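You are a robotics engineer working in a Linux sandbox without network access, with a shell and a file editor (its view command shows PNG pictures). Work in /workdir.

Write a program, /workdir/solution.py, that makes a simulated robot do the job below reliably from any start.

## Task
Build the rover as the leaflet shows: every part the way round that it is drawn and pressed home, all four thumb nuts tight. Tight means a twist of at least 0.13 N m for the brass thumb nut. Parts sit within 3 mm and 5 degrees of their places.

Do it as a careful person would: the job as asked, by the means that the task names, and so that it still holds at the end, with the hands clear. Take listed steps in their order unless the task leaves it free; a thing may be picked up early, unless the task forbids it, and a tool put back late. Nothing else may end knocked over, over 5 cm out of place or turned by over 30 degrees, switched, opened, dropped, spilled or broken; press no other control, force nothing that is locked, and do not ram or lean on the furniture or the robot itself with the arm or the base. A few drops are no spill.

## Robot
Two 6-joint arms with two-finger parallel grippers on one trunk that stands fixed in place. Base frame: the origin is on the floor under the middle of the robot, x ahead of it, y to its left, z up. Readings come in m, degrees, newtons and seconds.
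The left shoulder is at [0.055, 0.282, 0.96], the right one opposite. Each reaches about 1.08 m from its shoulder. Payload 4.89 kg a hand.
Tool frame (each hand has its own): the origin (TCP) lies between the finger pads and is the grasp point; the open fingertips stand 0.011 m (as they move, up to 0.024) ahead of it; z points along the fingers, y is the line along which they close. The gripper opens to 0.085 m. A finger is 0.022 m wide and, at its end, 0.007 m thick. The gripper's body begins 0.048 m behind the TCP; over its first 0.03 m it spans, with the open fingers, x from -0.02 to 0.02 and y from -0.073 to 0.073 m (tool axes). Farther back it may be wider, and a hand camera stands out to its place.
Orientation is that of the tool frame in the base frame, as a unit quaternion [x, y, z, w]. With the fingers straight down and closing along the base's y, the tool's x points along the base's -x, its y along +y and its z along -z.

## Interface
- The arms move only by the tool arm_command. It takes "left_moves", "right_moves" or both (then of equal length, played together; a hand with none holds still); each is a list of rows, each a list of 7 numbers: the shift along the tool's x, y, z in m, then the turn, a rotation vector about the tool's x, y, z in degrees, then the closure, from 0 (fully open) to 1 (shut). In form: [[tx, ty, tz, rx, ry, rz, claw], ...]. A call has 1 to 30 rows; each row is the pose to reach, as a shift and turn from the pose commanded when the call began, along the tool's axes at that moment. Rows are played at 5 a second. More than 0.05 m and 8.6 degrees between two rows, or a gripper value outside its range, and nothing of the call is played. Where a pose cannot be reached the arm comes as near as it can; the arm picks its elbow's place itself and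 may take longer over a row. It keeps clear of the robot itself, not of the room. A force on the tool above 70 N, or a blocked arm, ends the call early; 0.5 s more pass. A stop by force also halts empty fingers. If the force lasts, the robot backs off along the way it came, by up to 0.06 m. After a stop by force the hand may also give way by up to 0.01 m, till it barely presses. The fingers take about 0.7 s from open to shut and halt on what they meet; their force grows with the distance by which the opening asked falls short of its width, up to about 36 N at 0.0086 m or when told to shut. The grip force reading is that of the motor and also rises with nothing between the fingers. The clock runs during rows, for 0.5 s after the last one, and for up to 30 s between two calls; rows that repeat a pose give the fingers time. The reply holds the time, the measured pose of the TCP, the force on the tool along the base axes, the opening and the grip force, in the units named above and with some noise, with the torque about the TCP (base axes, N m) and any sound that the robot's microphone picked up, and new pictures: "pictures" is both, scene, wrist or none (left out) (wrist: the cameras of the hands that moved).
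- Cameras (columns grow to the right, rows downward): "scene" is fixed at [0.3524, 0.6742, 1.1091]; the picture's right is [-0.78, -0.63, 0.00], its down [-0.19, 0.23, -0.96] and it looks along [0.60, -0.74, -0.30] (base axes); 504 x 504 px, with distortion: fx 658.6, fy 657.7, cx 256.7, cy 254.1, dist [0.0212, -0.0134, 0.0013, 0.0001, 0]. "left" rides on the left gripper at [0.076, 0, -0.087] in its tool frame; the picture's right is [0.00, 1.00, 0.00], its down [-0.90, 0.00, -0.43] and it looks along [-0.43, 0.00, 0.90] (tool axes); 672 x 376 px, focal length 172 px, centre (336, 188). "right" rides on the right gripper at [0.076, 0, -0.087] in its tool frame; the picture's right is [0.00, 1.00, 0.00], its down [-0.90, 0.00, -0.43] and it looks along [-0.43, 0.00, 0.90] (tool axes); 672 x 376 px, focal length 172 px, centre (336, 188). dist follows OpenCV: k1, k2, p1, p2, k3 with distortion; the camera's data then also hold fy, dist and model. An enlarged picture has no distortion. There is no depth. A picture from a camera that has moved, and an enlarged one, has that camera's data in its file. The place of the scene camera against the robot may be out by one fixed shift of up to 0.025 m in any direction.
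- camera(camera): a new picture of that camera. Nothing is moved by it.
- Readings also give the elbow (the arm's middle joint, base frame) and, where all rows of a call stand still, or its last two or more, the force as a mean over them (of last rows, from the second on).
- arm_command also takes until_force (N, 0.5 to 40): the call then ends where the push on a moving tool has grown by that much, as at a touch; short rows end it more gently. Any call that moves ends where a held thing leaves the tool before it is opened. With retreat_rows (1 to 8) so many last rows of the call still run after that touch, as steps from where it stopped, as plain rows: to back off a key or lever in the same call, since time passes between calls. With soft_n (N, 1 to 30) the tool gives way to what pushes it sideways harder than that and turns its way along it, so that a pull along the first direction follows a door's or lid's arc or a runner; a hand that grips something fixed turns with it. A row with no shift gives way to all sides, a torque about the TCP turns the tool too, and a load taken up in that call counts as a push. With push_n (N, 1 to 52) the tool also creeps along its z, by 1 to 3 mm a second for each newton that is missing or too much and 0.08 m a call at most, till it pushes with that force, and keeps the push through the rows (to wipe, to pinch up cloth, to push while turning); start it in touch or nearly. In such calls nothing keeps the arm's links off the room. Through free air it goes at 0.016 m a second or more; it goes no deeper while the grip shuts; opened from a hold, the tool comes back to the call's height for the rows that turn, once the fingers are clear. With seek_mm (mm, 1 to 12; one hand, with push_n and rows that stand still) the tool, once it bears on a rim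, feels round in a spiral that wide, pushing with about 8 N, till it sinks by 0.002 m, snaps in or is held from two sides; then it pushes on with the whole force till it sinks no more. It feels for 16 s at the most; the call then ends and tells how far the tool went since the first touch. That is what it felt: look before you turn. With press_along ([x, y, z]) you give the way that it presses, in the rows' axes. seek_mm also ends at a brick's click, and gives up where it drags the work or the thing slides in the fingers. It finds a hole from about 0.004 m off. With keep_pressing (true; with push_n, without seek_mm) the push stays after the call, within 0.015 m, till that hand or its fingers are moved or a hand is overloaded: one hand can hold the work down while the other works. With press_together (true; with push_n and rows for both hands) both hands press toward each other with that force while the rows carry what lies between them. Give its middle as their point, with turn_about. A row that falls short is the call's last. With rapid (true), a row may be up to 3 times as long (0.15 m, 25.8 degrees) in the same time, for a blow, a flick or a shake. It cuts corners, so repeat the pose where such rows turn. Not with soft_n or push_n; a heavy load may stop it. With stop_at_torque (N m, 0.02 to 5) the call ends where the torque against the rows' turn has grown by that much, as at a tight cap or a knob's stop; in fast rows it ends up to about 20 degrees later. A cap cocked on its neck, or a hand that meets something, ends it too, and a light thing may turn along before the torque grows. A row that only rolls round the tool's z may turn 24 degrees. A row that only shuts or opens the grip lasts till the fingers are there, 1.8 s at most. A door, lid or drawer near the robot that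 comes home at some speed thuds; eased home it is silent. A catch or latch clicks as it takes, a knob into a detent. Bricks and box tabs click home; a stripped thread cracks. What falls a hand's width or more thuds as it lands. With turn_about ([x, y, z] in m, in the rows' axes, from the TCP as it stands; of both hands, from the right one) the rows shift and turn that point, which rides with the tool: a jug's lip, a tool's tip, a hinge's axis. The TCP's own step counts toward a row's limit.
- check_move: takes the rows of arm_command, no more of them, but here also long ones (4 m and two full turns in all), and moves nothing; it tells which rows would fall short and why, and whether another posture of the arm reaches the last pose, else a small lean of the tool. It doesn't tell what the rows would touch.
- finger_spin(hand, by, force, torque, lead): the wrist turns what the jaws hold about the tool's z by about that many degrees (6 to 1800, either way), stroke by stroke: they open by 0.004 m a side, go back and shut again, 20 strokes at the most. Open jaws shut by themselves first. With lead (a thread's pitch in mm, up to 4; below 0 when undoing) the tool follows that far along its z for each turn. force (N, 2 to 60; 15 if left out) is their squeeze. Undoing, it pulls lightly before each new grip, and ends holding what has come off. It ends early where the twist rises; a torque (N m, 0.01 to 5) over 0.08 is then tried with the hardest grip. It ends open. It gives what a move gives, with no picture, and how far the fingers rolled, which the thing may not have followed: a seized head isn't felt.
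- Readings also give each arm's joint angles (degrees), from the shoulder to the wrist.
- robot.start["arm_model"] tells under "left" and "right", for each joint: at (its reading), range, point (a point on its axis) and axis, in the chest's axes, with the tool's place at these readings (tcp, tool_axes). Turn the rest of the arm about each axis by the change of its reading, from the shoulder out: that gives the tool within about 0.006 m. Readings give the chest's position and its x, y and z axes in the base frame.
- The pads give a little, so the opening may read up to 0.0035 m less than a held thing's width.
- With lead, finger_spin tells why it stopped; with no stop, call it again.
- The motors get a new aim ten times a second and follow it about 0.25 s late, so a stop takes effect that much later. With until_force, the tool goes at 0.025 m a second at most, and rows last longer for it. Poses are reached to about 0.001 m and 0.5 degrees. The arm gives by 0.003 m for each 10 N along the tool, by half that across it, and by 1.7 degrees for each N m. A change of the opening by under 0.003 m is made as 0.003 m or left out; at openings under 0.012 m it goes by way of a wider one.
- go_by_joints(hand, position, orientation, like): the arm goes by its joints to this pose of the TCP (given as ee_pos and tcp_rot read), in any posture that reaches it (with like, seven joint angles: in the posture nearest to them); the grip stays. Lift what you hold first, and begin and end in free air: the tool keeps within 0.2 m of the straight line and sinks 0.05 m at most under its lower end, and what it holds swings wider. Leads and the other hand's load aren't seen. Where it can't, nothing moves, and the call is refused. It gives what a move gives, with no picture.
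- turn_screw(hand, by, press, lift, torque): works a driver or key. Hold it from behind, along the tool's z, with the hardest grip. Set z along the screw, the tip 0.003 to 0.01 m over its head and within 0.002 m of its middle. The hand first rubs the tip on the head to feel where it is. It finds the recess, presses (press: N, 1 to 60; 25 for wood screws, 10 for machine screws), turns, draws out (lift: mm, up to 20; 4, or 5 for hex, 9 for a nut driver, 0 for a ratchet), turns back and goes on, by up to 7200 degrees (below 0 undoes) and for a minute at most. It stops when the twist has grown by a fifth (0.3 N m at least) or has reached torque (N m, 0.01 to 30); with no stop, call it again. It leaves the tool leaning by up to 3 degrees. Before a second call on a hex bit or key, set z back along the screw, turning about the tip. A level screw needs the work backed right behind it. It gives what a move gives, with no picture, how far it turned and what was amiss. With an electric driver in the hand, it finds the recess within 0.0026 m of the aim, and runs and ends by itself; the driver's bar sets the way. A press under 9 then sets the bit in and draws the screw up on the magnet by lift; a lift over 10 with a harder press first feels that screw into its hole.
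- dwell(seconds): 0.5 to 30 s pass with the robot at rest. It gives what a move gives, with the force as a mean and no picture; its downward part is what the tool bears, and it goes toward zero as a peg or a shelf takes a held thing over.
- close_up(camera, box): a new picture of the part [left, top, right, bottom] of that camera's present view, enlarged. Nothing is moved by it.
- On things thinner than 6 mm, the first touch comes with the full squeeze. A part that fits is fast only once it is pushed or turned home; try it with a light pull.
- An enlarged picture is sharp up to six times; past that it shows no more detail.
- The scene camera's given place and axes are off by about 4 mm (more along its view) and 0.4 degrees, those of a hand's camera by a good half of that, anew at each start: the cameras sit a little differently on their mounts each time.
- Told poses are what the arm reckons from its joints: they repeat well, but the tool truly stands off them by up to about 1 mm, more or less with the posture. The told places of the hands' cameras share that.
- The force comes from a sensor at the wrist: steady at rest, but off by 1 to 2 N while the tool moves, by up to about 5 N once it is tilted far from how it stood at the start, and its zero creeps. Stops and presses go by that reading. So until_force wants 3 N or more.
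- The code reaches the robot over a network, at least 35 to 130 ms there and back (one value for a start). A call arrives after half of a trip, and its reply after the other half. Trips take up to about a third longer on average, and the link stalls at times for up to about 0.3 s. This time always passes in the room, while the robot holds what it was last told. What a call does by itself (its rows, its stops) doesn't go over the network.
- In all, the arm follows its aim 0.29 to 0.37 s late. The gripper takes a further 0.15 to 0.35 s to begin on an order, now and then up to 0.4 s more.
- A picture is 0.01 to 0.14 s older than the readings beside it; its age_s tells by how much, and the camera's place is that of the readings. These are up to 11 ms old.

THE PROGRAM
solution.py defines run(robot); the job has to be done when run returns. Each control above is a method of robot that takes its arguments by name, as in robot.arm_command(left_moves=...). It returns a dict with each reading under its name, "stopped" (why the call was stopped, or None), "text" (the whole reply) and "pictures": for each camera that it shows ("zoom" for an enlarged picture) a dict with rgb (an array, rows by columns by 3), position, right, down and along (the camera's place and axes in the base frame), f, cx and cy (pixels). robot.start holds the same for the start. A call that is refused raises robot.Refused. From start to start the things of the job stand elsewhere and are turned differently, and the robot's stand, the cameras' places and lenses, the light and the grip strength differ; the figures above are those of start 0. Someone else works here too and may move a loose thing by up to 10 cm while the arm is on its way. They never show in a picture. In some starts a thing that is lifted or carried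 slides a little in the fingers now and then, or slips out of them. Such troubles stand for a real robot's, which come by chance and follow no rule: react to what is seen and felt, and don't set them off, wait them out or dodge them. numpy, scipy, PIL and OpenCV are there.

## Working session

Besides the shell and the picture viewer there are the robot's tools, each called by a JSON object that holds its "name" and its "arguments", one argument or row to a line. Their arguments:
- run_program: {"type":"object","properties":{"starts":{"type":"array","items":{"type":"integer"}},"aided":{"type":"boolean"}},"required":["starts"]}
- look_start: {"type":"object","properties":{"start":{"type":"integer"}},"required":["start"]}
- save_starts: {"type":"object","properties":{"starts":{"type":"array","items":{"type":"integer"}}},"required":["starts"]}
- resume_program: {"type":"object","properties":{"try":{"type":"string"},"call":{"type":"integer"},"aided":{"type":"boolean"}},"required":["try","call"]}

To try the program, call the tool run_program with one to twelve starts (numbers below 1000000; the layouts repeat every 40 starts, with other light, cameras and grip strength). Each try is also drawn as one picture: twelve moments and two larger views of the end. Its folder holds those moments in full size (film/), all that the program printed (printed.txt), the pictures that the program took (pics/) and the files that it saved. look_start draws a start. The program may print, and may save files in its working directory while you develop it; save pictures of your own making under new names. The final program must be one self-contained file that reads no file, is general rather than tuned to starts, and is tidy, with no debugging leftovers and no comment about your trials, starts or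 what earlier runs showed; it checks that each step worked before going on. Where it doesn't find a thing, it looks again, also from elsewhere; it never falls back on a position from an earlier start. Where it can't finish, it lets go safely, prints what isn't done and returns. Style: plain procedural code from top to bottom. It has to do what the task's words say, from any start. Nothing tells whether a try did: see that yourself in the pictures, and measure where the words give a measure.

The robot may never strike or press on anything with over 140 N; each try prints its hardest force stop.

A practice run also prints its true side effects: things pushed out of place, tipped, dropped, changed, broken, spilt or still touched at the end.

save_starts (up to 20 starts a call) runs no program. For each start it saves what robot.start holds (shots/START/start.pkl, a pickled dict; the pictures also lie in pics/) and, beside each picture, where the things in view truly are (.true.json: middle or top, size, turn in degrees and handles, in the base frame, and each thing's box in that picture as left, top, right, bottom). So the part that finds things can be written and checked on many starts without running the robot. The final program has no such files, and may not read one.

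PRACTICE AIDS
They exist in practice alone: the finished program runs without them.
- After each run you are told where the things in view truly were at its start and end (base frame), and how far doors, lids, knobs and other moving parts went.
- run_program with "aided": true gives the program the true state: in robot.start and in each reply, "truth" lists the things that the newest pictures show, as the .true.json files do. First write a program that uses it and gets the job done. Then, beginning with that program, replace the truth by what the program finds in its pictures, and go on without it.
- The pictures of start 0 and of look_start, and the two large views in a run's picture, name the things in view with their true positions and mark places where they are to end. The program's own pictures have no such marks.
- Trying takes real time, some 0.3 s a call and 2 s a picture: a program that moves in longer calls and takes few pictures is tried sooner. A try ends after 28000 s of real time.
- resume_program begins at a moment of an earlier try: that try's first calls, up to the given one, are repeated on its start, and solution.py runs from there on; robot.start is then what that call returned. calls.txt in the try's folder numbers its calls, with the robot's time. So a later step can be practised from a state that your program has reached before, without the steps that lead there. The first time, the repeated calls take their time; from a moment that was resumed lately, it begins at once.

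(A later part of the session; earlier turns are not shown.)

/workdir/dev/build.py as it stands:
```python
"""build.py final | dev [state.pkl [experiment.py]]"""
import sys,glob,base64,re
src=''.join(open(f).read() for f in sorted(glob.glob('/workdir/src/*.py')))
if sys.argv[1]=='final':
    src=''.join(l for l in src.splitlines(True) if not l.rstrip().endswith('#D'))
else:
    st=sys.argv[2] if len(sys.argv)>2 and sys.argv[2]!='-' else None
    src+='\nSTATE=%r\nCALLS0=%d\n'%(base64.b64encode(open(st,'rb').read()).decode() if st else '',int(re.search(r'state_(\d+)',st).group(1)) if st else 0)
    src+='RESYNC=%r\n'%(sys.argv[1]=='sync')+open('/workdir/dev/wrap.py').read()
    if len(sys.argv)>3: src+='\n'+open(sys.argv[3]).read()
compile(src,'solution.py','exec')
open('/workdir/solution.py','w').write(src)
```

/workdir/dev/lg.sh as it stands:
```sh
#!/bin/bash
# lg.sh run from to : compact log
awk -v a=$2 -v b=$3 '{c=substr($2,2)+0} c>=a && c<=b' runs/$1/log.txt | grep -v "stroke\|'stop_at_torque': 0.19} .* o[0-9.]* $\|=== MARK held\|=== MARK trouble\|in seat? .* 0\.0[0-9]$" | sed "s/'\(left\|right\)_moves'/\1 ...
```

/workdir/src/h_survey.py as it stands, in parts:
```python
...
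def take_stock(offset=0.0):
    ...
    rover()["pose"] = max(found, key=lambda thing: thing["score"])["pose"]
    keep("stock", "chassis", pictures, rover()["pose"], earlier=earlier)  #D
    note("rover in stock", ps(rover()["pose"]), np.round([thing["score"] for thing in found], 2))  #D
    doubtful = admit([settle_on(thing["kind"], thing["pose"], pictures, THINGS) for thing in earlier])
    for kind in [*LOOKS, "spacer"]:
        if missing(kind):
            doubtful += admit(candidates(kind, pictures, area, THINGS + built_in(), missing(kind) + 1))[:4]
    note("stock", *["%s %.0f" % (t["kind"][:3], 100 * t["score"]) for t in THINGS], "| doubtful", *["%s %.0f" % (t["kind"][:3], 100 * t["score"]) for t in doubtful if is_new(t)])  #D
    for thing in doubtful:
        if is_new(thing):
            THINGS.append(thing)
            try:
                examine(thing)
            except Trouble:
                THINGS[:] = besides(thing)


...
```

```bash
cd /workdir; python - <<'E'
p='/workdir/src/h_survey.py'
s=open(p).read()
s=s.replace("    for thing in doubtful:\n        if is_new","    for thing in sorted(doubtful, key=lambda thing: -thing[\"score\"]):\n        if is_new")
open(p,'w').write(s)
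E
for r in 70 54 75; do echo == $r; grep "seated\|TROUBLE\|END" runs/032_start$r/log.txt | sed 's/  */ /g' | cut -c1-110; done; dev/lg.sh 032_start75 100 175 200 | grep -v "   >\| > "
```

```text
== 70
 180 c105 seated [-0.3 -0.5 1.5] [-0.1 1.7 -0.3] 0.63 []
 262 c152 seated [-0.2 -0.2 -1.2] [-0. -2.5 0.5] 0.78 ['snap']
 294 c174 seated [-0. -0.2 0.7] [-0.1 -0.1 -0.1] 0.76 ['snap']
 306 c181 TROUBLE the blue motor is not where it was
 366 c236 seated [ 0.2 -0.2 -0.1] [ 0.2 -0.5 -0.3] 0.78 ['snap']
 414 c263 seated [0.2 0. 0. ] [-0. 0.3 -0.2] 0.46 ['snap']
 464 c292 seated [-0.2 0.2 -0. ] [0. 0.2 0.1] 0.46 ['snap']
 498 c311 seated [ 0.3 -0.1 -0.3] [0. 1.2 0.8] 0.33 []
 531 c330 seated [-0.4 -0.3 0.9] [0. 0.3 0. ] 0.43 []
 564 c349 seated [-0.2 -0.3 0.7] [0. 0.2 0. ] 0.41 []
 597 c368 seated [ 0.1 -0.2 -0.3] [ 0. -0.1 1.1] 0.30 []
 631 c386 seated [ 0.2 0.2 -0.5] [0.2 0.1 0.2] 0.55 []
 748 c433 seated [ 0.2 0.1 -0.2] [-0. -0.3 0.3] 0.53 []
 893 c494 seated [ 0.4 -0.1 0.1] [0. 0.1 0.8] 0.57 []
1017 c540 seated [-0. 0. 0.2] [-0. -0.2 -0.3] 0.62 []
1167 c601 seated [0. 0. 0.1] [-0. -0.4 0.3] 0.57 []
1198 c621 seated [-0.4 0.4 0.3] [ 0.3 -0.1 0.3] 0.51 ['snap']
1291 c667 seated [0.1 0.2 0.1] [-0.4 0.1 0.1] 0.54 ['snap']
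1325 c689 seated [-0.2 -0.1 -1. ] [0. 0.6 0.1] 0.22 ['snap']
1330 c690 END cpu 262 real 3387
== 54
 178 c103 seated [-0.2 0.5 0.8] [ 0. -0.1 -0.2] 0.78 []
 266 c151 seated [ 0.2 -0.2 -0.7] [ 0. -2.3 -0.6] 0.78 ['snap']
 294 c173 seated [0. 0.2 0.5] [-0.2 -0.4 0.2] 0.79 ['snap']
 327 c196 seated [-0. 0.1 0.7] [ 0.2 -0.3 0.1] 0.80 ['snap']
 374 c224 seated [ 0. -0.3 -0. ] [0.1 0.1 0.1] 0.45 ['snap']
 422 c253 seated [ 0.3 -0.3 0. ] [-0.1 0.3 -0.1] 0.48 ['snap']
 450 c272 seated [-0. 0.3 0.4] [ 0. -0.9 -0.5] 0.33 []
 483 c291 seated [-0.3 -0.4 0.7] [-0. 0.1 -0.1] 0.34 []
 519 c310 seated [-0.1 0.2 0.7] [-0. -0.2 0.1] 0.36 []
 554 c329 seated [0.3 0.2 0.1] [ 0. -0.9 0. ] 0.40 []
 595 c347 seated [-0.6 0.1 -0.1] [ 0.1 -0. 0.1] 0.52 []
 739 c409 seated [-0.3 0. 0.4] [-0. 0.2 -0.6] 0.59 []
 856 c455 seated [0.3 0. 0.1] [ 0. -0.2 0.4] 0.57 []
 972 c501 seated [-0.1 -0.2 0.2] [-0. 0.3 -0.5] 0.63 []
1120 c562 seated [-0.1 -0.1 0.4] [0. 0.7 0.1] 0.55 []
1171 c583 seated [-0. -0.4 0.3] [-0.4 0.2 -0.3] 0.50 ['snap']
1230 c614 seated [-0.2 -0.4 0.5] [0.1 0.6 0.5] 0.53 ['snap']
1295 c650 seated [ 0.4 -0.1 0.1] [-0. -0.2 0.6] 0.32 ['snap']
1302 c651 END cpu 257 real 3279
== 75
 163 c101 seated [-0.3 0.4 0.8] [ 0. 0.3 -0.2] 0.80 []
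 185 c111 TROUBLE the bumper cannot be brought to its seat from where it lay
 282 c191 seated [ 0.1 -0.6 -1.3] [-0.1 -2.2 -0.8] 0.73 ['snap']
 311 c213 seated [0.1 0.2 0.4] [ 0. -0.4 0.2] 0.79 ['snap']
 343 c236 seated [0.1 0. 0.5] [-0.1 -0.3 0.3] 0.79 ['snap']
 387 c263 seated [-0. -0.1 -0.1] [-0. -0.2 0.2] 0.42 ['snap']
 431 c291 seated [-0. 0.1 -0.2] [ 0.1 0. -0.3] 0.48 ['snap']
 467 c311 seated [0. 0.3 0.5] [ 0. -1.5 -0. ] 0.36 []
 501 c330 seated [-0.2 0. -0.2] [ 0. -0.1 -1.1] 0.28 []
 530 c349 seated [-0.2 0.1 0.2] [-0. -0.9 -0.2] 0.35 []
 565 c368 seated [-0.2 0.1 0.3] [-0. -0.7 -0.2] 0.37 []
 603 c386 seated [-0.3 0.1 0. ] [ 0.3 -0. -0.1] 0.56 []
 741 c446 seated [-0.2 -0.1 0.3] [-0. 0.1 -0.3] 0.62 []
 857 c492 seated [ 0.1 -0.6 -0. ] [0. 0.3 0.1] 0.67 []
1001 c552 seated [-0.3 -0. -0.2] [ 0. 0.4 -0.7] 0.63 []
1113 c597 seated [ 0. -0.2 0.3] [-0. 0.5 0.1] 0.58 []
1163 c618 seated [ 0.1 -0.2 0.7] [ 0.2 -0.3 -0.3] 0.55 ['snap']
1221 c649 seated [-0.2 0.2 -0.3] [0.4 0.2 0. ] 0.54 ['snap']
1263 c671 seated [ 0.5 -0.1 -0.6] [0. 0. 0.7] 0.22 ['snap']
1270 c672 END cpu 249 real 3234
 163 c100 rover [809.6 -16.2 739.9] [ 0.1 -0.1 0. ] 0.60
 163 c101 seated [-0.3 0.4 0.8] [ 0. 0.3 -0.2] 0.80 []
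 163 c101 === MARK battery cpu 71 real 315
 172 c106 examine bumper [ 871.2 -148.9 752. ] [ -10.2 86.5 -176.4] -> [ 871.1 -150.6 752. ] [173.4 90. 0. ] [0.66 0.65]
 172 c106 rough right 19 4.338724619775709 [ 0. 25.8 2.8] [ 90. 86.6 -90. ]
 180 c108 pick bumper right width 19 33 last look [ 0.4 0.2 -0.1] [-0. 0. 0.] 0.71
 184 c110 gripped [-0.4 -0.2 -0.1] [ 0.2 0.1 -0.1] 18.4
 185 c111 TROUBLE the bumper cannot be brought to its seat from where it lay
 191 c113 put down [ 0. -0.5 -0.6] [-0. 0. 0.]
 201 c142 rover in stock [809.4 -15. 740. ] [ 0. -0. -0.] [0.39 0.39]
 201 c142 stock tan 46 lea 34 whi 30 cha 100 dec 45 whe 67 whe 46 red 55 blu 53 boa 36 sen 50 lam 44 nut 48 nut 44 nut 37 spa 46 spa 43 spa 48 spa 48 nut 52 bum 67 | doubtful
 214 c150 examine bumper [ 887.9 -428.4 747.1] [ -68.3 84.7 -122.3] -> [ 887.6 -429.2 748.2] [ -10.6 84. -179.4] [0.7 0.7]
 214 c150 plan right 19.4 None tilts [30, 60] [ 5.2 21. 3. ] [-30. 90. 0.]
 219 c152 pick bumper right width 18 32 last look [ 0.2 0.1 -0.5] [-0. 0. 0.] 0.67
 223 c154 gripped [0.5 0.1 0.2] [ 0.2 -0.1 -0.2] 18.9
 228 c157 hold bumper [-0.1 -0.2 0.1] [-0.6 -0.4 -0.1] 0.65 slid [-0.9 -0.1 1.6] [-0.6 -0.5 -0.7] 0.68
 231 c158 put down [ 0.8 -0.2 -0.6] [-0. 0. 0.]
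 238 c164 examine bumper [ 812.6 -415.6 781.4] [ -0.3 0.2 -90.1] -> [ 812.3 -415.9 781. ] [ -7.5 -0.6 -90.1] [0.57]
 238 c164 plan right 6.7 0 tilts [60, 30] [-35.7 0. 22.8] [-180. 0. -150.]
 242 c166 pick bumper right width 15 29 last look [1. 0.1 0.6] [-0. 0. 0.] 0.74
 246 c168 gripped [ 0.1 -0.1 0.3] [-0.2 -0. 0.1] 15.2
 251 c171 hold bumper [-0.1 0.2 0. ] [ 0.3 -0.2 -0.1] 0.85 slid [-0.3 0.2 0.5] [ 0.3 -0.2 0.4] 0.85
 251 c172 rover [809.1 -17.2 739.7] [-0.2 0. 0. ] 0.53
 254 c174 hold bumper [-0.1 0.2 0. ] [ 0.3 -0.2 -0. ] 0.84 slid [-0.7 0.2 0.6] [ 0.3 -0.2 1.6] 0.84
 254 c175 rover [809.2 -17.2 739.8] [-0.3 0.1 -0. ] 0.57
 254 c175 lined up [ 0.1 -0.36 11.12]
```

```bash
cd /workdir; cat src/f_planning.py
```

```text
# ---------------------------------------------------------------- room to move

GROUND_CORNER, GROUND_CELLS = np.array([0.35, -0.65]), np.array([950, 1300])
MARGINS = np.array([0, 1.5, 3, 5, 8, 12], np.float32)
PARKING = {hand: placed(tool_down(0), [0.36, 0.36 * SIDE[hand], 1.1]) for hand in HANDS}
BENCH = {"middle": np.array([0.75, 0, TABLE]), "half width": 1.0, "site": np.eye(4)}  # set once the trays are found
CHANCE = np.random.default_rng(0)


def cells(points):
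    index = np.clip(np.rint((points[..., :2] - GROUND_CORNER) / MM).astype(int), 0, GROUND_CELLS - 1)
    return index[..., 0], index[..., 1]


def ground_of(things):
    """Height maps of the table with these things on it, widened by each margin and by the size of the arm's joints."""
    heights = np.full(GROUND_CELLS, TABLE, np.float32)
    for thing in things:
        for solid in moved(SHAPES[thing["kind"]], thing["pose"]):
            (x0, x1), (y0, y1) = cells(np.array([solid["corners"].min(0), solid["corners"].max(0)]))
            spots = np.mgrid[x0 : x1 + 1, y0 : y1 + 1].transpose(1, 2, 0) * MM + GROUND_CORNER
            upward = solid["normals"][:, 2] + 1e-9
            levels = (solid["offsets"] - spots @ solid["normals"][:, :2].T) / upward
            top, bottom = levels[..., upward > 0].min(-1), levels[..., upward < 0].max(-1)
            window = heights[x0 : x1 + 1, y0 : y1 + 1]
            np.maximum(window, np.where(top >= bottom, top, 0), out=window)
    discs = [(np.hypot(*np.mgrid[-int(r) : int(r) + 1, -int(r) : int(r) + 1]) <= r).astype(np.uint8) for r in MARGINS]
    return np.stack([cv2.dilate(heights, disc) for disc in discs + [np.ones((101, 101), np.uint8)]], -1)


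def clearance(ground, poses, points, upward=1.0):
    """For each pose, the least room (mm, up to the last margin) round these points; room under them counts upward times."""
    rooms = np.zeros(len(poses))
    levels, columns = ground.reshape(-1, ground.shape[-1]), np.float32(np.c_[points, np.ones(len(points))].T)
    poses = np.float32(shift(*MM / 2 - GROUND_CORNER) @ poses)[:, :3]
    for first in range(0, len(poses), 100):
        x, y, z = (poses[first : first + 100].swapaxes(0, 1).reshape(-1, 4) @ columns).reshape(3, -1)
        cell = np.int32(x / MM) * GROUND_CELLS[1] + np.int32(y / MM)
        cell[(cell < 0) | (cell >= len(levels))] = 0
        near = np.flatnonzero(z - levels[cell, -2] < MARGINS[-1] * MM)
        over = (z[near] - levels[cell[near], :-1].T.copy()) * np.float32(upward / MM)
        room = np.full(len(z), MARGINS[-1])
        room[near] = np.minimum(over, MARGINS[:, None]).max(0)
        rooms[first : first + 100] = room.reshape(-1, len(points)).min(1)
    return rooms


@functools.cache
def gripper_points(width, gap):
    """Points on the fingertips and on the rest of the gripper, opened by a gap on either side of a width (mm)."""
    opening = min(round(width + 2 * gap), 85)
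    solids = moved(gripper_shape(opening), shift(0, 0, (fingertip(width) - fingertip(opening)) * MM))
    tips = skin(solids[:4], 3 * MM)
    rest = np.vstack([skin(solids[2:-5], 7 * MM), skin(solids[-5:], 12 * MM)])
    return tips[tips[:, 2] > (fingertip(width) - 24) * MM], rest[rest[:, 2] < (fingertip(width) - 24) * MM]


def crowding(ground, tools, width, gap=2.5):
    """How cramped the gripper is at each pose; infinite where it would touch something."""
    tips, rest = gripper_points(width, gap)
    room = clearance(ground, tools, tips, 2.0)
    cost = np.where(room > 1.2, 3 / np.maximum(room, 1), np.inf)
    room = clearance(ground, tools[cost < np.inf], rest)
    cost[cost < np.inf] += np.where(room > 3.5, 8 / np.maximum(room, 1), np.inf)
    return cost


def strain(ground, hand, tools, slack=0.0):
    """How awkward each pose is for an arm; infinite where it is out of reach or the wrist would touch something."""
    arm = posture(hand, tools)
    joints = arm["joints"]
    aside = SIDE[hand] * (joints[..., 1] - BENCH["middle"][1])
    free = joints[..., 2] - ground[(*cells(joints), -1)] > 0.065 - 0.005 * slack
    free &= (aside > -0.3 - 0.05 * slack) & (aside < BENCH["half width"] + 0.015 * slack)
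    free &= norm((joints - PARKING[OTHER[hand]][:3, 3])[..., :2]) > 0.25 - 0.04 * slack
    able = (arm["stretch"] < 0.809 + 0.005 * slack) & (arm["stretch"] > 0.25)
    able &= (abs(arm["yaw"]) < 62 + 4 * slack) & (abs(arm["roll"]) < 168 + 8 * slack)
    cost = (np.maximum(arm["stretch"] - 0.74, 0) / 0.06) ** 2 + np.maximum(arm["stretch"] - 0.798, 0) / 0.003
    cost += 0.5 * (arm["roll"] / 160) ** 2 + np.maximum(-aside[..., 0], 0) / 0.25
    return np.where(able & free.all(-1), cost, np.inf)


# ---------------------------------------------------------------- choosing grasps

# The holds on the deck's sockets: closing axis, width and place along the deck (mm).
SOCKETS = [(X, 17.4, -4), (X, 17.4, 8), (X, 17.4, -18), (Y, 45.4, -6), (X, 19, 70), (Y, 13, 70), (X, 14.6, -64), (Y, 14.6, -64)]
# Per kind: the axis that the fingers close along, the width there and the middle of the hold (mm).
GRIPS = {
    "chassis": [(X, 32, (0, -12, 20)), (Y, 54, (0, -26, 20)), (X, 78.8, (0, 42, 42)), (X, 78.8, (0, -76, 42))],
    "bumper": [(Y, 15, (x, 0, 6)) for x in (0, -26, 26)] + [(Z, 18, (x, 0, 3)) for x in (0, -14, 14)],
    "battery": [(X, 26, (0, 0, 8.5)), (Z, 17, (0, 0, 8.5)), (Y, 48, (0, 0, 8.5))],
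    "red motor": [(X, 19, (0, 6, 11)), (X, 19, (0, 22, 11)), (Z, 22.5, (0, 8, 11)), (Y, 66, (0, 0, 11))],
    "wheel": [(X, 56, (0, 0, 0))],
    "spacer": [(X, 12.9, (0, 0, 0)), (X, 12.9, (0, 0, 8)), (X, 12.9, (0, 0, -8))],
    "deck": [(axis, width, (0, y, z)) for axis, width, y in SOCKETS for z in (9, 11, 12, 13, 14)],
    "nut": [(X, 19.8, (0, 0, 7))],
    "board": [(X, 42.2, (0, -2, 4)), (Y, 59, (0, -0.5, 2))],
    "lamp": [(X, 17.8, (0, 0, 6)), (Z, 26.8, (0, 0, 7.2))],
    "sensor": [(X, 44.8, (0, -3, 14)), (Y, 13.5, (0, 1.5, 14)), (Z, 31, (0, -2, 8.5))],
}
GRIPS["blue motor"] = GRIPS["red motor"]
# Per kind: the axes that may point up while it is put down to be taken anew.
RESTS = {"bumper": [Y, X, -X], "spacer": [Z, Y], "nut": [Z, Y, -Z], "lamp": [Y], "wheel": [Y, -Z], "sensor": [-Y, Y]}
RESTS.update({kind: [Z, X, -X] for kind in ("battery", "red motor", "blue motor")})
REGRASP = 6.0  # the cost of putting a part down to take it anew
ELBOW_ROOM = 0.022  # what is kept free round the rover (m)


def twins(kind, pose):
    """The poses at which a part looks and fits the same as at this one, beginning with its x axis level."""
    if kind not in ROUND:
        return [pose, pose @ turn(Z, 180)] if kind == "bumper" else [pose]
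    pose = pose @ turn(Z, heading(pose[2, :2]) + 90) if abs(pose[2, 2]) < 0.999 else pose
    ends = [pose, pose @ turn(X, 180)] if kind == "spacer" else [pose]
    return [end @ turn(Z, spun) for end in ends for spun in range(0, 360, 15)]


@functools.cache
def grasps_for(kind):
    """Ways to hold a part: tool poses in its frame, widths (mm) and how poor each hold is."""
    surface = skin(SHAPES[kind], (0.7 if kind == "nut" else 1.5) * MM)
    asides = {"spacer": (0,), "nut": (-7, -4, 0, 4, 7)}.get(kind, (-6, 0, 6))
    depths = (0, 1.4, 3, 4.5) if kind == "nut" else (1.5, 3, 4.5, 7, 10)
    poses, widths, costs = [], [], []
    for axis, width, middle in GRIPS[kind]:
        second_best = 2.0 * (kind != "bumper" and width != GRIPS[kind][0][1])
        tip, base = fingertip(width), shift(*np.array(middle) * MM) @ swing(Y, axis)
        points = apply(inv(base), surface) / MM
        points = points[norm(points) < 70]
        beyond = abs(points[:, 1]) - width / 2
        faces = [(abs(beyond) < 0.8) & (side * points[:, 1] > 0) & (norm(points[:, ::2]) < 11) for side in (-1, 1)]
        for tilt, aside, depth in itertools.product(range(0, 360, 15), asides, depths):
            local = turn(Y, tilt) @ shift(aside * MM, 0, (depth - tip) * MM)
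            x, _, z = abs(apply(inv(local), points * MM).T[0]) / MM, *apply(inv(local), points * MM).T[1:] / MM
            fingers = (x < 12) & ((beyond < 11) & (z < tip + 1.2 - np.maximum(x - 10, 0)) | (beyond < 17) & (z < tip - 5))
            links = (x < 19) & (beyond < 37) & (z < tip - 37)
            touched = (beyond > 0.8) & (fingers | links) | (x < 40) & (z < -44)
            cover = min(((x < 10.5) & (z < tip - 0.5))[face].mean() for face in faces)
            if cover > 0.35 and not touched.any():
                poses += [base @ local, base @ local @ turn(Z, 180)]
                widths += [width] * 2
                costs += [second_best + 3 * (1 - cover) ** 2 + abs(aside) / 15 + norm(np.array(middle) - middle_of(kind) / MM) / 40] * 2
    return np.array(poses), np.array(widths), np.array(costs)


def hold_costs(kind, poses, ground, leaning):
    """The cost of each grasp with each hand for a part at each pose; leaning is the tool's tilt that costs one."""
    grasps, widths, _ = grasps_for(kind)
    tools = np.array(poses)[:, None] @ grasps
    tilt = angle(tools[..., :3, 2], -Z)
    costs = np.full((2, *tilt.shape), np.inf)
    fair = (tilt < 61) & (abs(tools[..., 2, 1]) < 0.75)
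    for index, hand in enumerate(HANDS):
        raised = strain(ground, hand, shift(0, 0, 0.04) @ tools[fair], 0.8) < np.inf
        costs[index][fair] = np.where(raised, strain(ground, hand, tools[fair]), np.inf)
    for width in set(widths):
        these = (costs.min(0) < np.inf) & (widths == width)
        costs[:, these] += crowding(ground, tools[these], width)
    return (costs + (tilt / leaning) ** 2 + 3 * abs(tools[..., 2, 1])).transpose(1, 0, 2)


def off_site(points):
    """How far points, given in the chassis' frame, are from the ground that the rover and the fitting of its wheels take up."""
    body, wheels = abs(points[..., :2]) - [0.054, 0.088], abs(points[..., :2] + [0, 0.006]) - [0.09, 0.028]
    return np.minimum(norm(np.maximum(body, 0)), norm(np.maximum(wheels, 0)))


def way_stations(kind, things, ground, spins):
    """Poses with these orientations at which a part can be put down on free and level places, to be taken anew."""
    grid = level_grid(BENCH["middle"], (0.13, 0.46), 0.01).reshape(-1, 3)
    bumpy = cv2.Laplacian(ground[..., 0], cv2.CV_32F) != 0
    low, tall = (cv2.distanceTransform(np.uint8(~taken), cv2.DIST_L2, 3)[cells(grid)] * MM for taken in (bumpy, ground[..., 0] > 0.765))
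    room = np.minimum(low - size_of(kind), 0.025) + 0.3 * np.minimum(tall, 0.12) - 0.1 * np.maximum(grid[:, 0] - 0.7, 0)
    room[(low < min(size_of(kind) + 0.005, 0.05)) | (ground[(*cells(grid), 0)] > TABLE + 0.006)] = -np.inf
    room[off_site(apply(inv(BENCH["site"]), grid)) < size_of(kind) + ELBOW_ROOM] = -np.inf
    poses = []
    for side in (-0.2, 0.2, 0, -0.4, 0.4):
        spot = grid[np.argmax(room - 0.25 * abs(grid[:, 1] - BENCH["middle"][1] - side))]
        if room.max() > -np.inf:
            for spin, yaw in itertools.product(spins, range(0, 360, 30)):
                rest = placed(turn(Z, yaw) @ spin, 0)
                middle = apply(rest, middle_of(kind))
                poses.append(shift(*spot[:2] - middle[:2], floor_at(things, spot) - foot(kind, rest)) @ rest)
        room[norm(grid - spot) < 0.08] = -np.inf
    return poses


def resting_places(kind, things, ground):
    return way_stations(kind, things, ground, [swing(up, Z) for up in RESTS.get(kind, [Z])])


def next_move(thing, goals, things, dearness=0.0, variety=0.0):
    """The first pick and place on the easiest way to take a thing to one of the goals; variety shuffles the grasps."""
    kind = thing["kind"]
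    others = [other for other in things if other is not thing]
    ground = ground_of(others)
    grasps, widths, poor = grasps_for(kind)
    poor = poor + variety * CHANCE.random(len(poor))
    starts = twins(kind, thing["pose"])
    sunk = max(0.0, floor_at(others, centre(thing)) - foot(kind, thing["pose"])) * (kind in ROUND)
    taking = hold_costs(kind, shift(0, 0, min(sunk, 1.5 * MM)) @ starts, ground, 45) + poor
    leaving = hold_costs(kind, goals, ground, 30) + np.reshape(dearness, (-1, 1, 1))
    if kind == "nut":
        leaving[:, :, (norm(grasps[:, :2, 3]) > 0.1 * MM) | (grasps[:, 2, 2] > -0.999)] = np.inf
    targets = list(goals)
    if (taking.min(0) + leaving.min(0)).min() > 2 * REGRASP and kind != "chassis":
        stations = resting_places(kind, others, ground)
        holding = hold_costs(kind, stations, ground, 45) if stations else leaving[:0]
        direct = leaving
        for _ in range(3):
            onward = (holding + poor + leaving.min(0)).min((1, 2))
            leaving = np.vstack([direct, holding + onward[:, None, None] + REGRASP])
        targets += stations
    total = taking.min(0) + leaving.min(0)
    hand, grasp = np.unravel_index(total.argmin(), total.shape)
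    if total[hand, grasp] == np.inf:
        return None
    target = leaving[:, hand, grasp].argmin()
    return {
        "hand": HANDS[hand],
        "from": starts[taking[:, hand, grasp].argmin()],
        "to": targets[target],
        "goal": target if target < len(goals) else None,
        "grasp": grasps[grasp],
        "width": widths[grasp],
        "slack": 3.5,
        "cost": total[hand, grasp],
    }


def rough_move(thing, things, variety):
    """A way to take hold of an awkwardly lying part across whatever comes between the fingers, if there is one."""
    ground = ground_of([other for other in things if other is not thing])
    surface, middle = (apply(thing["pose"], points) for points in (skin(SHAPES[thing["kind"]], MM), middle_of(thing["kind"])))
    moves = []
    for hand, yaw, lean in itertools.product(HANDS, range(0, 360, 10), (0, 12, 24, 36)):
        base = placed(tool_down(yaw, lean, heading(middle - [0.06, 0.42 * SIDE[hand], 0])), middle)
        x, y, z = apply(inv(base), surface).T / MM
        for aside, depth in itertools.product((-27, -18, -9, 0, 9, 18, 27), (-4, -2, 0, 2, 4, 6)):
            between = abs(x - aside) < 12
            held = y[(abs(x - aside) < 8) & (z < depth - 1)]
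            if len(held) < 60 or np.ptp(y[between]) > min(np.ptp(held) + 2.5, 70) or z.min() < depth - 36:
                continue
            width = round(np.ptp(y[between]))
            pose = base @ shift(*np.array([aside, y[between].min() + width / 2, depth - fingertip(width)]) * MM)
            cost = strain(ground, hand, np.array([pose, shift(0, 0, 0.04) @ pose])).max() + crowding(ground, pose[None], width)[0]
            cost += width / 8 + abs(aside) / 15 + lean / 30 - depth / 4 + variety * CHANCE.random()
            moves.append({"hand": hand, "from": thing["pose"], "grasp": inv(thing["pose"]) @ pose, "width": width, "slack": width - 4, "cost": cost})
    return min((move for move in moves if move["cost"] < np.inf), key=lambda move: move["cost"], default=None)


# ---------------------------------------------------------------- the rover, as the leaflet has it


def seat(x, y, z, spin=np.eye(4)):
    return shift(x * MM, y * MM, z * MM) @ spin


# Per step: the kind of part, its seats in the chassis' frame, and how deep (mm) it goes into them.
STEPS = [
    ("battery", [seat(0, -26, 17)], 6),
    ("bumper", [seat(0, 76, 24)], 6),
    ("red motor", [seat(41, -26, 17)], 6),
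    ("blue motor", [seat(-41, -26, 17)], 6),
    ("wheel", [seat(side * 66, -6, 28.4, turn(Y, side * 90)) for side in (-1, 1)], 11),
    ("spacer", [seat(x, y, 31) for x, y in POSTS], 36),
    ("deck", [seat(0, -8, 45)], 8),
    ("nut", [seat(x, y, 48) for x, y in POSTS], 5),
    ("board", [seat(0, -14, 59)], 10),
    ("sensor", [seat(0, 62, 56)], 7),
    ("lamp", [seat(0, -72, 55)], 6),
]


def in_the_way(thing, sites):
    """For each site, whether a thing would have to be moved before the rover is built there."""
    near = off_site(apply(inv(sites) @ thing["pose"], corners_of(thing["kind"]))).min(-1) < ELBOW_ROOM
    return near & (thing["kind"] not in (*LEVEL, "deck", "wheel"))


def building_sites(chassis, things, bother):
    """Poses for the chassis that are in easy reach, with their costs; bother is the cost of each part in the way."""
    ground = ground_of([thing for thing in things if thing["kind"] in (*LEVEL, "deck", "wheel") and thing is not chassis])
    middle = BENCH["middle"]
    poses = [shift(*spot) @ turn(Z, yaw) for spot in level_grid(middle, (0.12, 0.08), 0.01).reshape(-1, 3) for yaw in range(-180, 1, 15)]
    poses = np.array([chassis["pose"]] + poses)
    footprint = level_grid([0, 0, 0.008], (0.054, 0.088), 0.006).reshape(-1, 3)
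    footprint = np.vstack([footprint, level_grid([0, -0.006, 0.004], (0.096, 0.03), 0.006).reshape(-1, 3)])
    room = clearance(ground, poses, footprint, 20.0)
    costs = np.where(room > 1, 12 / np.maximum(room, 1), np.inf) + bother * sum(in_the_way(thing, poses) for thing in things)
    costs += np.maximum(middle[0] - 0.158 - apply(poses, footprint)[..., 0].min(1), 0) / 0.007
    costs += np.maximum(poses[:, 0, 3] - middle[0] + 0.02, 0) / 0.05
    for x, y in POSTS + [(0, 76)]:
        tools = tool_down(0) + np.zeros((len(poses), 1, 1))
        tools[:, :3, 3] = apply(poses, np.array([x, y, 100]) * MM)
        left, right = (np.minimum(strain(ground, hand, tools), 3) for hand in HANDS)
        costs += 0.1 * left + 0.3 * right + np.where(tools[:, 1, 3] > poses[:, 1, 3], left, right) ** 2 / 3
    costs += np.maximum(-poses[:, 0, 1], 0) * 10
    costs[1:] += 1
    best = np.argsort(costs)[:60]
    return list(poses[best]), costs[best]
```

```bash
cd /workdir; python dev/build.py dev
```

```text
(no output)
```

{"name": "run_program", "arguments": {
  "starts": [66,72,58,57]
}}

```text
start 66: the program ran to its end; ended at 1302 s after 705 calls; force stops 0; side effects: none; picture: runs/033_start66/film.png
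truly, at the start (base frame, m): rover chassis middle [0.828, 0.017, 0.767], turned 16.0 degrees; orange nine volt battery middle [0.78, 0.358, 0.753], turned 110.0 degrees; white spacer middle [0.733, 0.395, 0.759], turned -70.0 degrees; white spacer middle [0.938, 0.403, 0.754], turned -105.0 degrees; white spacer middle [0.999, 0.257, 0.746], turned -91.0 degrees; white spacer middle [0.84, 0.375, 0.759], turned 84.0 degrees; teal deck middle [0.905, 0.272, 0.764], turned -11.0 degrees; red-ended gear motor middle [0.724, 0.222, 0.756], turned -116.0 degrees; rover wheel middle [0.752, 0.271, 0.773], turned -104.0 degrees; blue-ended gear motor middle [0.686, 0.0, 0.751], turned -128.0 degrees; rover wheel middle [0.757, -0.208, 0.773], turned -89.0 degrees; red bumper middle [0.695, -0.098, 0.747], turned 0.0 degrees; brass thumb nut middle [0.902, -0.209, 0.75], turned -129.0 degrees; brass thumb nut middle [0.887, -0.107, 0.745], turned 78.0 degrees; brass thumb nut middle [0.814, -0.352, 0.745], turned 57.0 degrees; brass thumb nut middle [0.867, -0.322, 0.75], turned 77.0 degrees
truly, at the end (base frame, m): rover chassis middle [0.806, 0.04, 0.767], turned -1.0 degrees; orange nine volt battery middle [0.806, 0.066, 0.765], turned -1.0 degrees; white spacer middle [0.769, 0.117, 0.771], turned -173.0 degrees; white spacer middle [0.843, 0.116, 0.771], turned 161.0 degrees; white spacer middle [0.842, -0.002, 0.771], turned 45.0 degrees; white spacer middle [0.768, -0.002, 0.771], turned -31.0 degrees; teal deck middle [0.806, 0.048, 0.792], turned 0.0 degrees; red-ended gear motor middle [0.765, 0.067, 0.768], turned -1.0 degrees; rover wheel middle [0.748, 0.047, 0.769], turned 90.0 degrees; blue-ended gear motor middle [0.847, 0.066, 0.768], turned -1.0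 degrees; rover wheel middle [0.864, 0.046, 0.769], turned 91.0 degrees; red bumper middle [0.805, -0.036, 0.767], turned -1.0 degrees; brass thumb nut middle [0.842, -0.002, 0.793], turned -153.0 degrees; brass thumb nut middle [0.768, -0.001, 0.793], turned -66.0 degrees; brass thumb nut middle [0.769, 0.117, 0.793], turned -116.0 degrees; brass thumb nut middle [0.843, 0.116, 0.793], turned 130.0 degrees
Mishap: the deck slipped in the fingers
Mishap: the nut slipped in the fingers
The rover is built.

start 72: the program ran to its end; ended at 1290 s after 689 calls; force stops 0; side effects: none; picture: runs/033_start72/film.png
truly, at the start (base frame, m): rover chassis middle [0.868, 0.041, 0.767], turned -24.0 degrees; orange nine volt battery middle [0.735, 0.323, 0.753], turned 76.0 degrees; white spacer middle [0.944, 0.19, 0.759], turned 70.0 degrees; white spacer middle [1.005, 0.266, 0.746], turned 90.0 degrees; white spacer middle [0.697, 0.409, 0.754], turned 82.0 degrees; white spacer middle [0.811, 0.338, 0.759], turned 153.0 degrees; teal deck middle [0.907, 0.298, 0.764], turned 0.0 degrees; red-ended gear motor middle [0.757, 0.212, 0.756], turned -90.0 degrees; rover wheel middle [0.757, 0.268, 0.773], turned -92.0 degrees; blue-ended gear motor middle [0.728, 0.003, 0.751], turned -100.0 degrees; rover wheel middle [0.757, -0.208, 0.773], turned -88.0 degrees; red bumper middle [0.867, -0.148, 0.752], turned 163.0 degrees; brass thumb nut middle [0.722, -0.162, 0.75], turned 70.0 degrees; brass thumb nut middle [0.704, -0.073, 0.745], turned 138.0 degrees; brass thumb nut middle [0.862, -0.281, 0.75], turned -40.0 degrees; brass thumb nut middle [0.955, -0.314, 0.75], turned 51.0 degrees
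truly, at the end (base frame, m): rover chassis middle [0.779, 0.053, 0.767], turned -3.0 degrees; orange nine volt battery middle [0.781, 0.079, 0.765], turned -4.0 degrees; white spacer middle [0.814, 0.009, 0.771], turned 27.0 degrees; white spacer middle [0.747, 0.131, 0.771], turned -124.0 degrees; white spacer middle [0.74, 0.013, 0.771], turned 55.0 degrees; white spacer middle [0.821, 0.127, 0.771], turned 120.0 degrees; teal deck middle [0.78, 0.061, 0.792], turned -3.0 degrees; red-ended gear motor middle [0.74, 0.081, 0.768], turned -3.0 degrees; rover wheel middle [0.837, 0.056, 0.769], turned 85.0 degrees; blue-ended gear motor middle [0.822, 0.077, 0.768], turned -3.0 degrees; rover wheel middle [0.722, 0.062, 0.769], turned -92.0 degrees; red bumper middle [0.775, -0.023, 0.767], turned 177.0 degrees; brass thumb nut middle [0.747, 0.131, 0.793], turned 67.0 degrees; brass thumb nut middle [0.74, 0.013, 0.793], turned 64.0 degrees; brass thumb nut middle [0.814, 0.009, 0.793], turned -127.0 degrees; brass thumb nut middle [0.82, 0.127, 0.793], turned 29.0 degrees
Mishap: the spacer is not where it was
The rover is built.

start 58: the program ran to its end; ended at 1177 s after 608 calls; force stops 0; side effects: none; picture: runs/033_start58/film.png
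truly, at the start (base frame, m): rover chassis middle [0.743, 0.091, 0.767], turned 126.0 degrees; orange nine volt battery middle [0.691, 0.422, 0.753], turned -66.0 degrees; white spacer middle [0.856, 0.473, 0.746], turned -11.0 degrees; white spacer middle [0.936, 0.397, 0.754], turned 100.0 degrees; white spacer middle [0.704, 0.219, 0.754], turned -137.0 degrees; white spacer middle [0.772, 0.219, 0.754], turned -175.0 degrees; teal deck middle [0.857, 0.348, 0.764], turned 0.0 degrees; red-ended gear motor middle [0.707, 0.262, 0.756], turned -90.0 degrees; rover wheel middle [0.707, 0.318, 0.773], turned -93.0 degrees; blue-ended gear motor middle [0.843, -0.043, 0.751], turned 97.0 degrees; rover wheel middle [0.707, -0.158, 0.773], turned -88.0 degrees; red bumper middle [0.773, -0.165, 0.752], turned 92.0 degrees; brass thumb nut middle [0.638, -0.04, 0.745], turned 91.0 degrees; brass thumb nut middle [0.769, -0.089, 0.75], turned -34.0 degrees; brass thumb nut middle [0.737, -0.299, 0.748], turned 19.0 degrees; brass thumb nut middle [0.781, -0.234, 0.75], turned 51.0 degrees
truly, at the end (base frame, m): rover chassis middle [0.727, 0.04, 0.767], turned 87.0 degrees; orange nine volt battery middle [0.701, 0.041, 0.765], turned 88.0 degrees; white spacer middle [0.649, 0.007, 0.771], turned -33.0 degrees; white spacer middle [0.652, 0.08, 0.771], turned 96.0 degrees; white spacer middle [0.766, 0.001, 0.771], turned -159.0 degrees; white spacer middle [0.77, 0.075, 0.771], turned 171.0 degrees; teal deck middle [0.719, 0.04, 0.792], turned 87.0 degrees; red-ended gear motor middle [0.699, 0.0, 0.768], turned 87.0 degrees; rover wheel middle [0.723, 0.098, 0.769], turned -1.0 degrees; blue-ended gear motor middle [0.702, 0.082, 0.768], turned 87.0 degrees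; rover wheel middle [0.718, -0.018, 0.769], turned 1.0 degrees; red bumper middle [0.802, 0.036, 0.767], turned 87.0 degrees; brass thumb nut middle [0.767, 0.001, 0.793], turned -40.0 degrees; brass thumb nut middle [0.652, 0.08, 0.793], turned -154.0 degrees; brass thumb nut middle [0.649, 0.006, 0.793], turned -135.0 degrees; brass thumb nut middle [0.77, 0.075, 0.793], turned -23.0 degrees
The rover is built.

start 57: the program ran to its end; ended at 1216 s after 821 calls; force stops 0; side effects: rv spacer0 on the floor; picture: runs/033_start57/film.png
truly, at the start (base frame, m): rover chassis middle [0.751, 0.003, 0.767], turned 85.0 degrees; orange nine volt battery middle [0.653, 0.33, 0.753], turned -78.0 degrees; white spacer middle [0.609, 0.191, 0.759], turned 100.0 degrees; white spacer middle [0.598, 0.255, 0.761], turned -23.0 degrees; white spacer middle [0.606, 0.291, 0.759], turned 179.0 degrees; white spacer middle [0.825, 0.159, 0.759], turned -60.0 degrees; teal deck middle [0.809, 0.272, 0.764], turned 172.0 degrees; red-ended gear motor middle [0.657, 0.162, 0.756], turned -90.0 degrees; rover wheel middle [0.657, 0.218, 0.773], turned -97.0 degrees; blue-ended gear motor middle [0.644, -0.189, 0.756], turned -80.0 degrees; rover wheel middle [0.657, -0.258, 0.773], turned -89.0 degrees; red bumper middle [0.652, -0.122, 0.747], turned 156.0 degrees; brass thumb nut middle [0.823, -0.159, 0.745], turned 117.0 degrees; brass thumb nut middle [0.807, -0.211, 0.75], turned 67.0 degrees; brass thumb nut middle [0.77, -0.313, 0.75], turned 51.0 degrees; brass thumb nut middle [0.846, -0.369, 0.75], turned 128.0 degrees
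truly, at the end (base frame, m): rover chassis middle [0.781, -0.062, 0.767], turned 78.0 degrees; orange nine volt battery middle [0.755, -0.057, 0.765], turned 78.0 degrees; white spacer middle [0.606, -0.051, 0.006], turned 26.0 degrees; white spacer middle [0.709, 0.013, 0.832], turned 29.0 degrees; white spacer middle [0.83, -0.035, 0.771], turned 108.0 degrees; white spacer middle [0.699, -0.083, 0.771], turned -94.0 degrees; teal deck middle [0.862, 0.318, 0.753], turned 174.0 degrees; red-ended gear motor middle [0.747, -0.097, 0.768], turned 78.0 degrees; rover wheel middle [0.788, -0.004, 0.769], turned 19.0 degrees; blue-ended gear motor middle [0.765, -0.016, 0.77], turned 78.0 degrees; rover wheel middle [0.763, -0.118, 0.769], turned 141.0 degrees; red bumper middle [0.855, -0.078, 0.767], turned 78.0 degrees; brass thumb nut middle [0.823, -0.159, 0.745], turned 117.0 degrees; brass thumb nut middle [0.807, -0.211, 0.75], turned 67.0 degrees; brass thumb nut middle [0.77, -0.313, 0.75], turned 51.0 degrees; brass thumb nut middle [0.846, -0.369, 0.75], turned 128.0 degrees
Mishap: the spacer slipped in the fingers
Mishap: the rover is not where it was
Mishap: the spacer slipped in the fingers
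Mishap: the spacer was not found
Mishap: the spacer was not found
Mishap: the spacer was not found
Mishap: the spacer was not found
Mishap: the spacer was not found
Mishap: the rover is not where it was
Mishap: the spacer was not found
Mishap: the spacer was not found
Stopped, as it went wrong 10 times. Not built in: spacer, deck, nut, board, sensor, lamp
```

View /workdir/runs/033_start57/film.png

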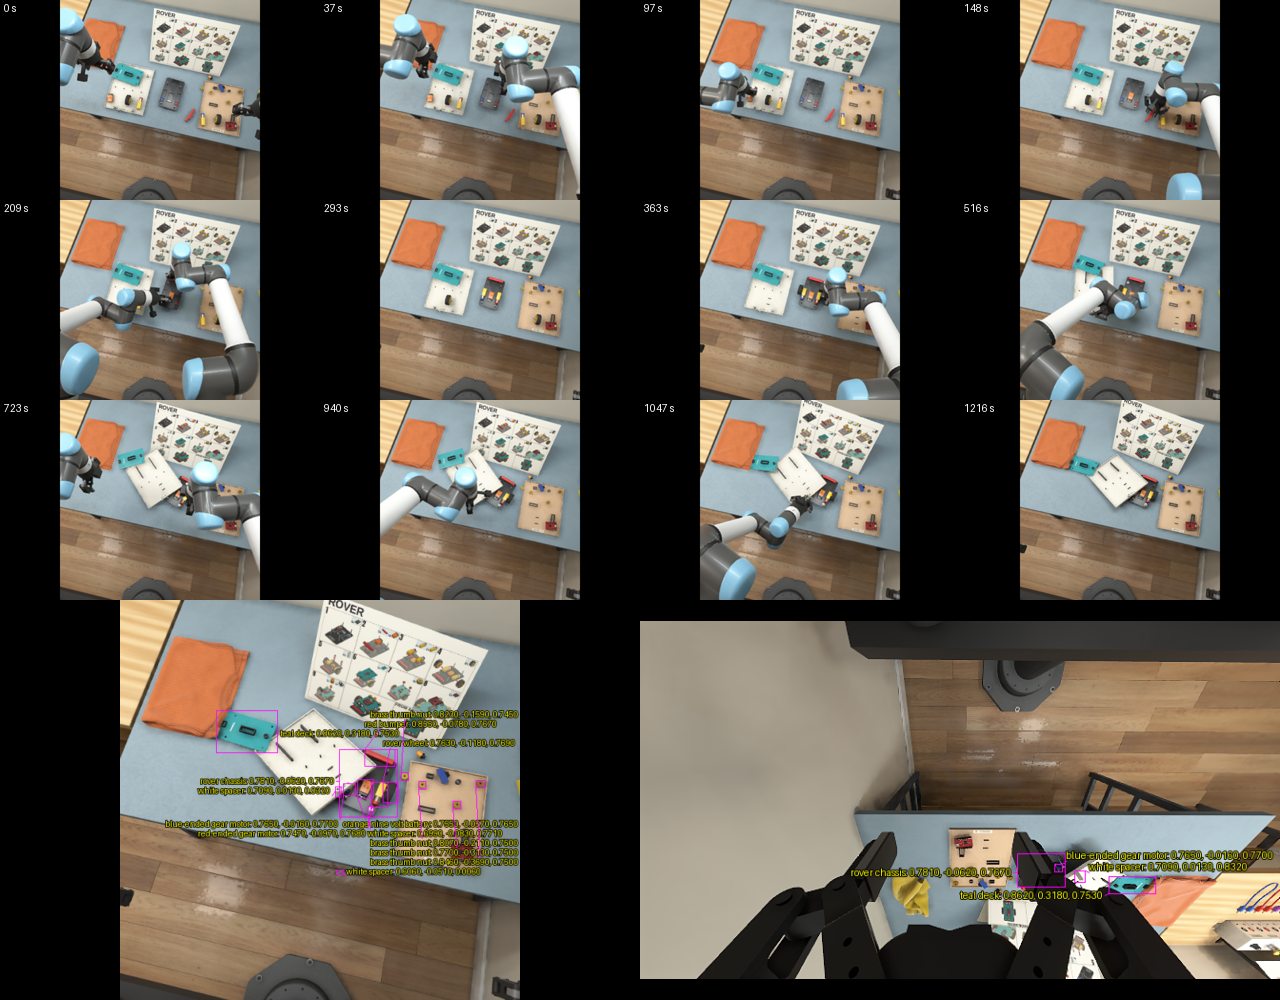

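```bash
cd /workdir; grep -n "TROUBLE\|MARK" runs/033_start57/log.txt | cut -c1-120 | head -30; for r in 66 72 58; do echo == $r; grep "seated\|TROUBLE\|END" runs/033_start$r/log.txt | grep -v "\[\]$" | sed 's/  */ /g' | cut -c1-110; done
```

```text
6:  75 c49 === MARK get_bearings cpu 54 real 189
9:  82 c53 === MARK place_chassis cpu 60 real 205
15: 102 c62 === MARK held cpu 62 real 228
36: 128 c80 === MARK battery cpu 66 real 288
50: 177 c104 === MARK held cpu 76 real 363
73: 215 c127 === MARK bumper cpu 80 real 432
79: 234 c137 === MARK held cpu 82 real 459
93: 251 c150 === MARK red cpu 85 real 514
99: 271 c160 === MARK held cpu 87 real 545
113: 288 c173 === MARK blue cpu 91 real 588
119: 309 c183 === MARK held cpu 93 real 616
137: 338 c201 === MARK wheel cpu 98 real 667
143: 355 c210 === MARK held cpu 99 real 688
161: 386 c228 === MARK wheel cpu 107 real 735
167: 404 c237 === MARK held cpu 111 real 753
177: 417 c247 === MARK spacer cpu 114 real 772
183: 436 c256 === MARK held cpu 118 real 795
186: 440 c258 TROUBLE the spacer slipped in the fingers
187: 440 c258 === MARK trouble cpu 118 real 805
199: 490 c303 === MARK held cpu 133 real 891
209: 504 c313 === MARK spacer cpu 136 real 918
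215: 522 c322 === MARK held cpu 140 real 943
218: 525 c325 TROUBLE the rover is not where it was
219: 525 c325 === MARK trouble cpu 143 real 958
222: 531 c327 TROUBLE the spacer slipped in the fingers
223: 531 c327 === MARK trouble cpu 143 real 965
230: 622 c392 TROUBLE the spacer was not found
231: 622 c392 === MARK trouble cpu 177 real 1115
237: 711 c454 TROUBLE the spacer was not found
238: 711 c454 === MARK trouble cpu 206 real 1221
== 66
 222 c133 seated [-0. -0.4 -0.5] [-0.5 -2.7 0.4] 0.77 ['snap']
 257 c156 seated [ 0.1 -0.1 -0.1] [-0.1 -0.4 0.2] 0.79 ['snap']
 288 c178 seated [ 0.1 -0. 0.2] [-0. -0.5 0.1] 0.78 ['snap']
 333 c205 seated [-0.1 0. -0.2] [0.1 0.1 0. ] 0.46 ['snap']
 383 c234 seated [-0.1 0.1 -0.2] [-0.1 -0.1 0.1] 0.46 ['snap']
 534 c321 TROUBLE the deck slipped in the fingers
 992 c536 TROUBLE the nut slipped in the fingers
1166 c636 seated [-0.4 0.7 0.3] [ 0.2 -0.2 0.3] 0.49 ['snap']
1252 c682 seated [0. 0.3 0.8] [-0.1 -0.1 -0.2] 0.53 ['snap']
1294 c704 seated [-0.4 0.4 -0.2] [-0. -0.1 -0.6] 0.30 ['snap']
1302 c705 END cpu 253 real 3069
== 72
 262 c151 seated [-0.1 -0.3 -0.9] [ 0.1 -2.9 0.7] 0.79 ['snap']
 296 c174 seated [0.1 0.1 0.5] [-0.1 -0.4 -0.1] 0.78 ['snap']
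 328 c196 seated [ 0.1 -0.4 -0.1] [-0.1 -0.5 -0. ] 0.79 ['snap']
 374 c223 seated [-0. -0.3 -0. ] [ 0. -0.1 -0.3] 0.46 ['snap']
 420 c251 seated [-0. 0.3 -0.3] [ 0.1 -0.2 0.3] 0.62 ['snap']
 491 c295 TROUBLE the spacer is not where it was
1136 c606 seated [-0.6 -0.1 0.7] [-0.2 0.4 1.1] 0.54 ['snap']
1222 c652 seated [-0.1 -0.3 0.1] [-0. 0.3 -0.2] 0.54 ['snap']
1286 c688 seated [-0.6 -0.2 0.2] [-0. -0.1 -0.8] 0.33 ['snap']
1290 c689 END cpu 259 real 3007
== 58
 218 c133 seated [ 0.2 0.6 -0.7] [ 0. 3.4 -0.2] 0.69 ['snap']
 249 c155 seated [-0.1 0.3 0.6] [-0.2 -0.7 0. ] 0.75 ['snap']
 284 c178 seated [ 0. -0. 0.3] [ 0.1 -0.1 0.3] 0.78 ['snap']
 331 c206 seated [-0.3 0.2 -0.2] [-0.1 -0. 0.3] 0.39 ['snap']
 379 c234 seated [ 0.2 0.1 -0. ] [ 0.1 0.3 -0.1] 0.38 ['snap']
1045 c547 seated [0.1 0.2 0.7] [-0.2 -0.1 -0.3] 0.59 ['snap']
1119 c580 seated [0.3 0.7 0.2] [0.3 0.1 0. ] 0.54 ['snap']
1171 c607 seated [-0.1 0.3 -0.6] [-0. -0.1 -0. ] 0.19 ['snap']
1177 c608 END cpu 223 real 2995
```

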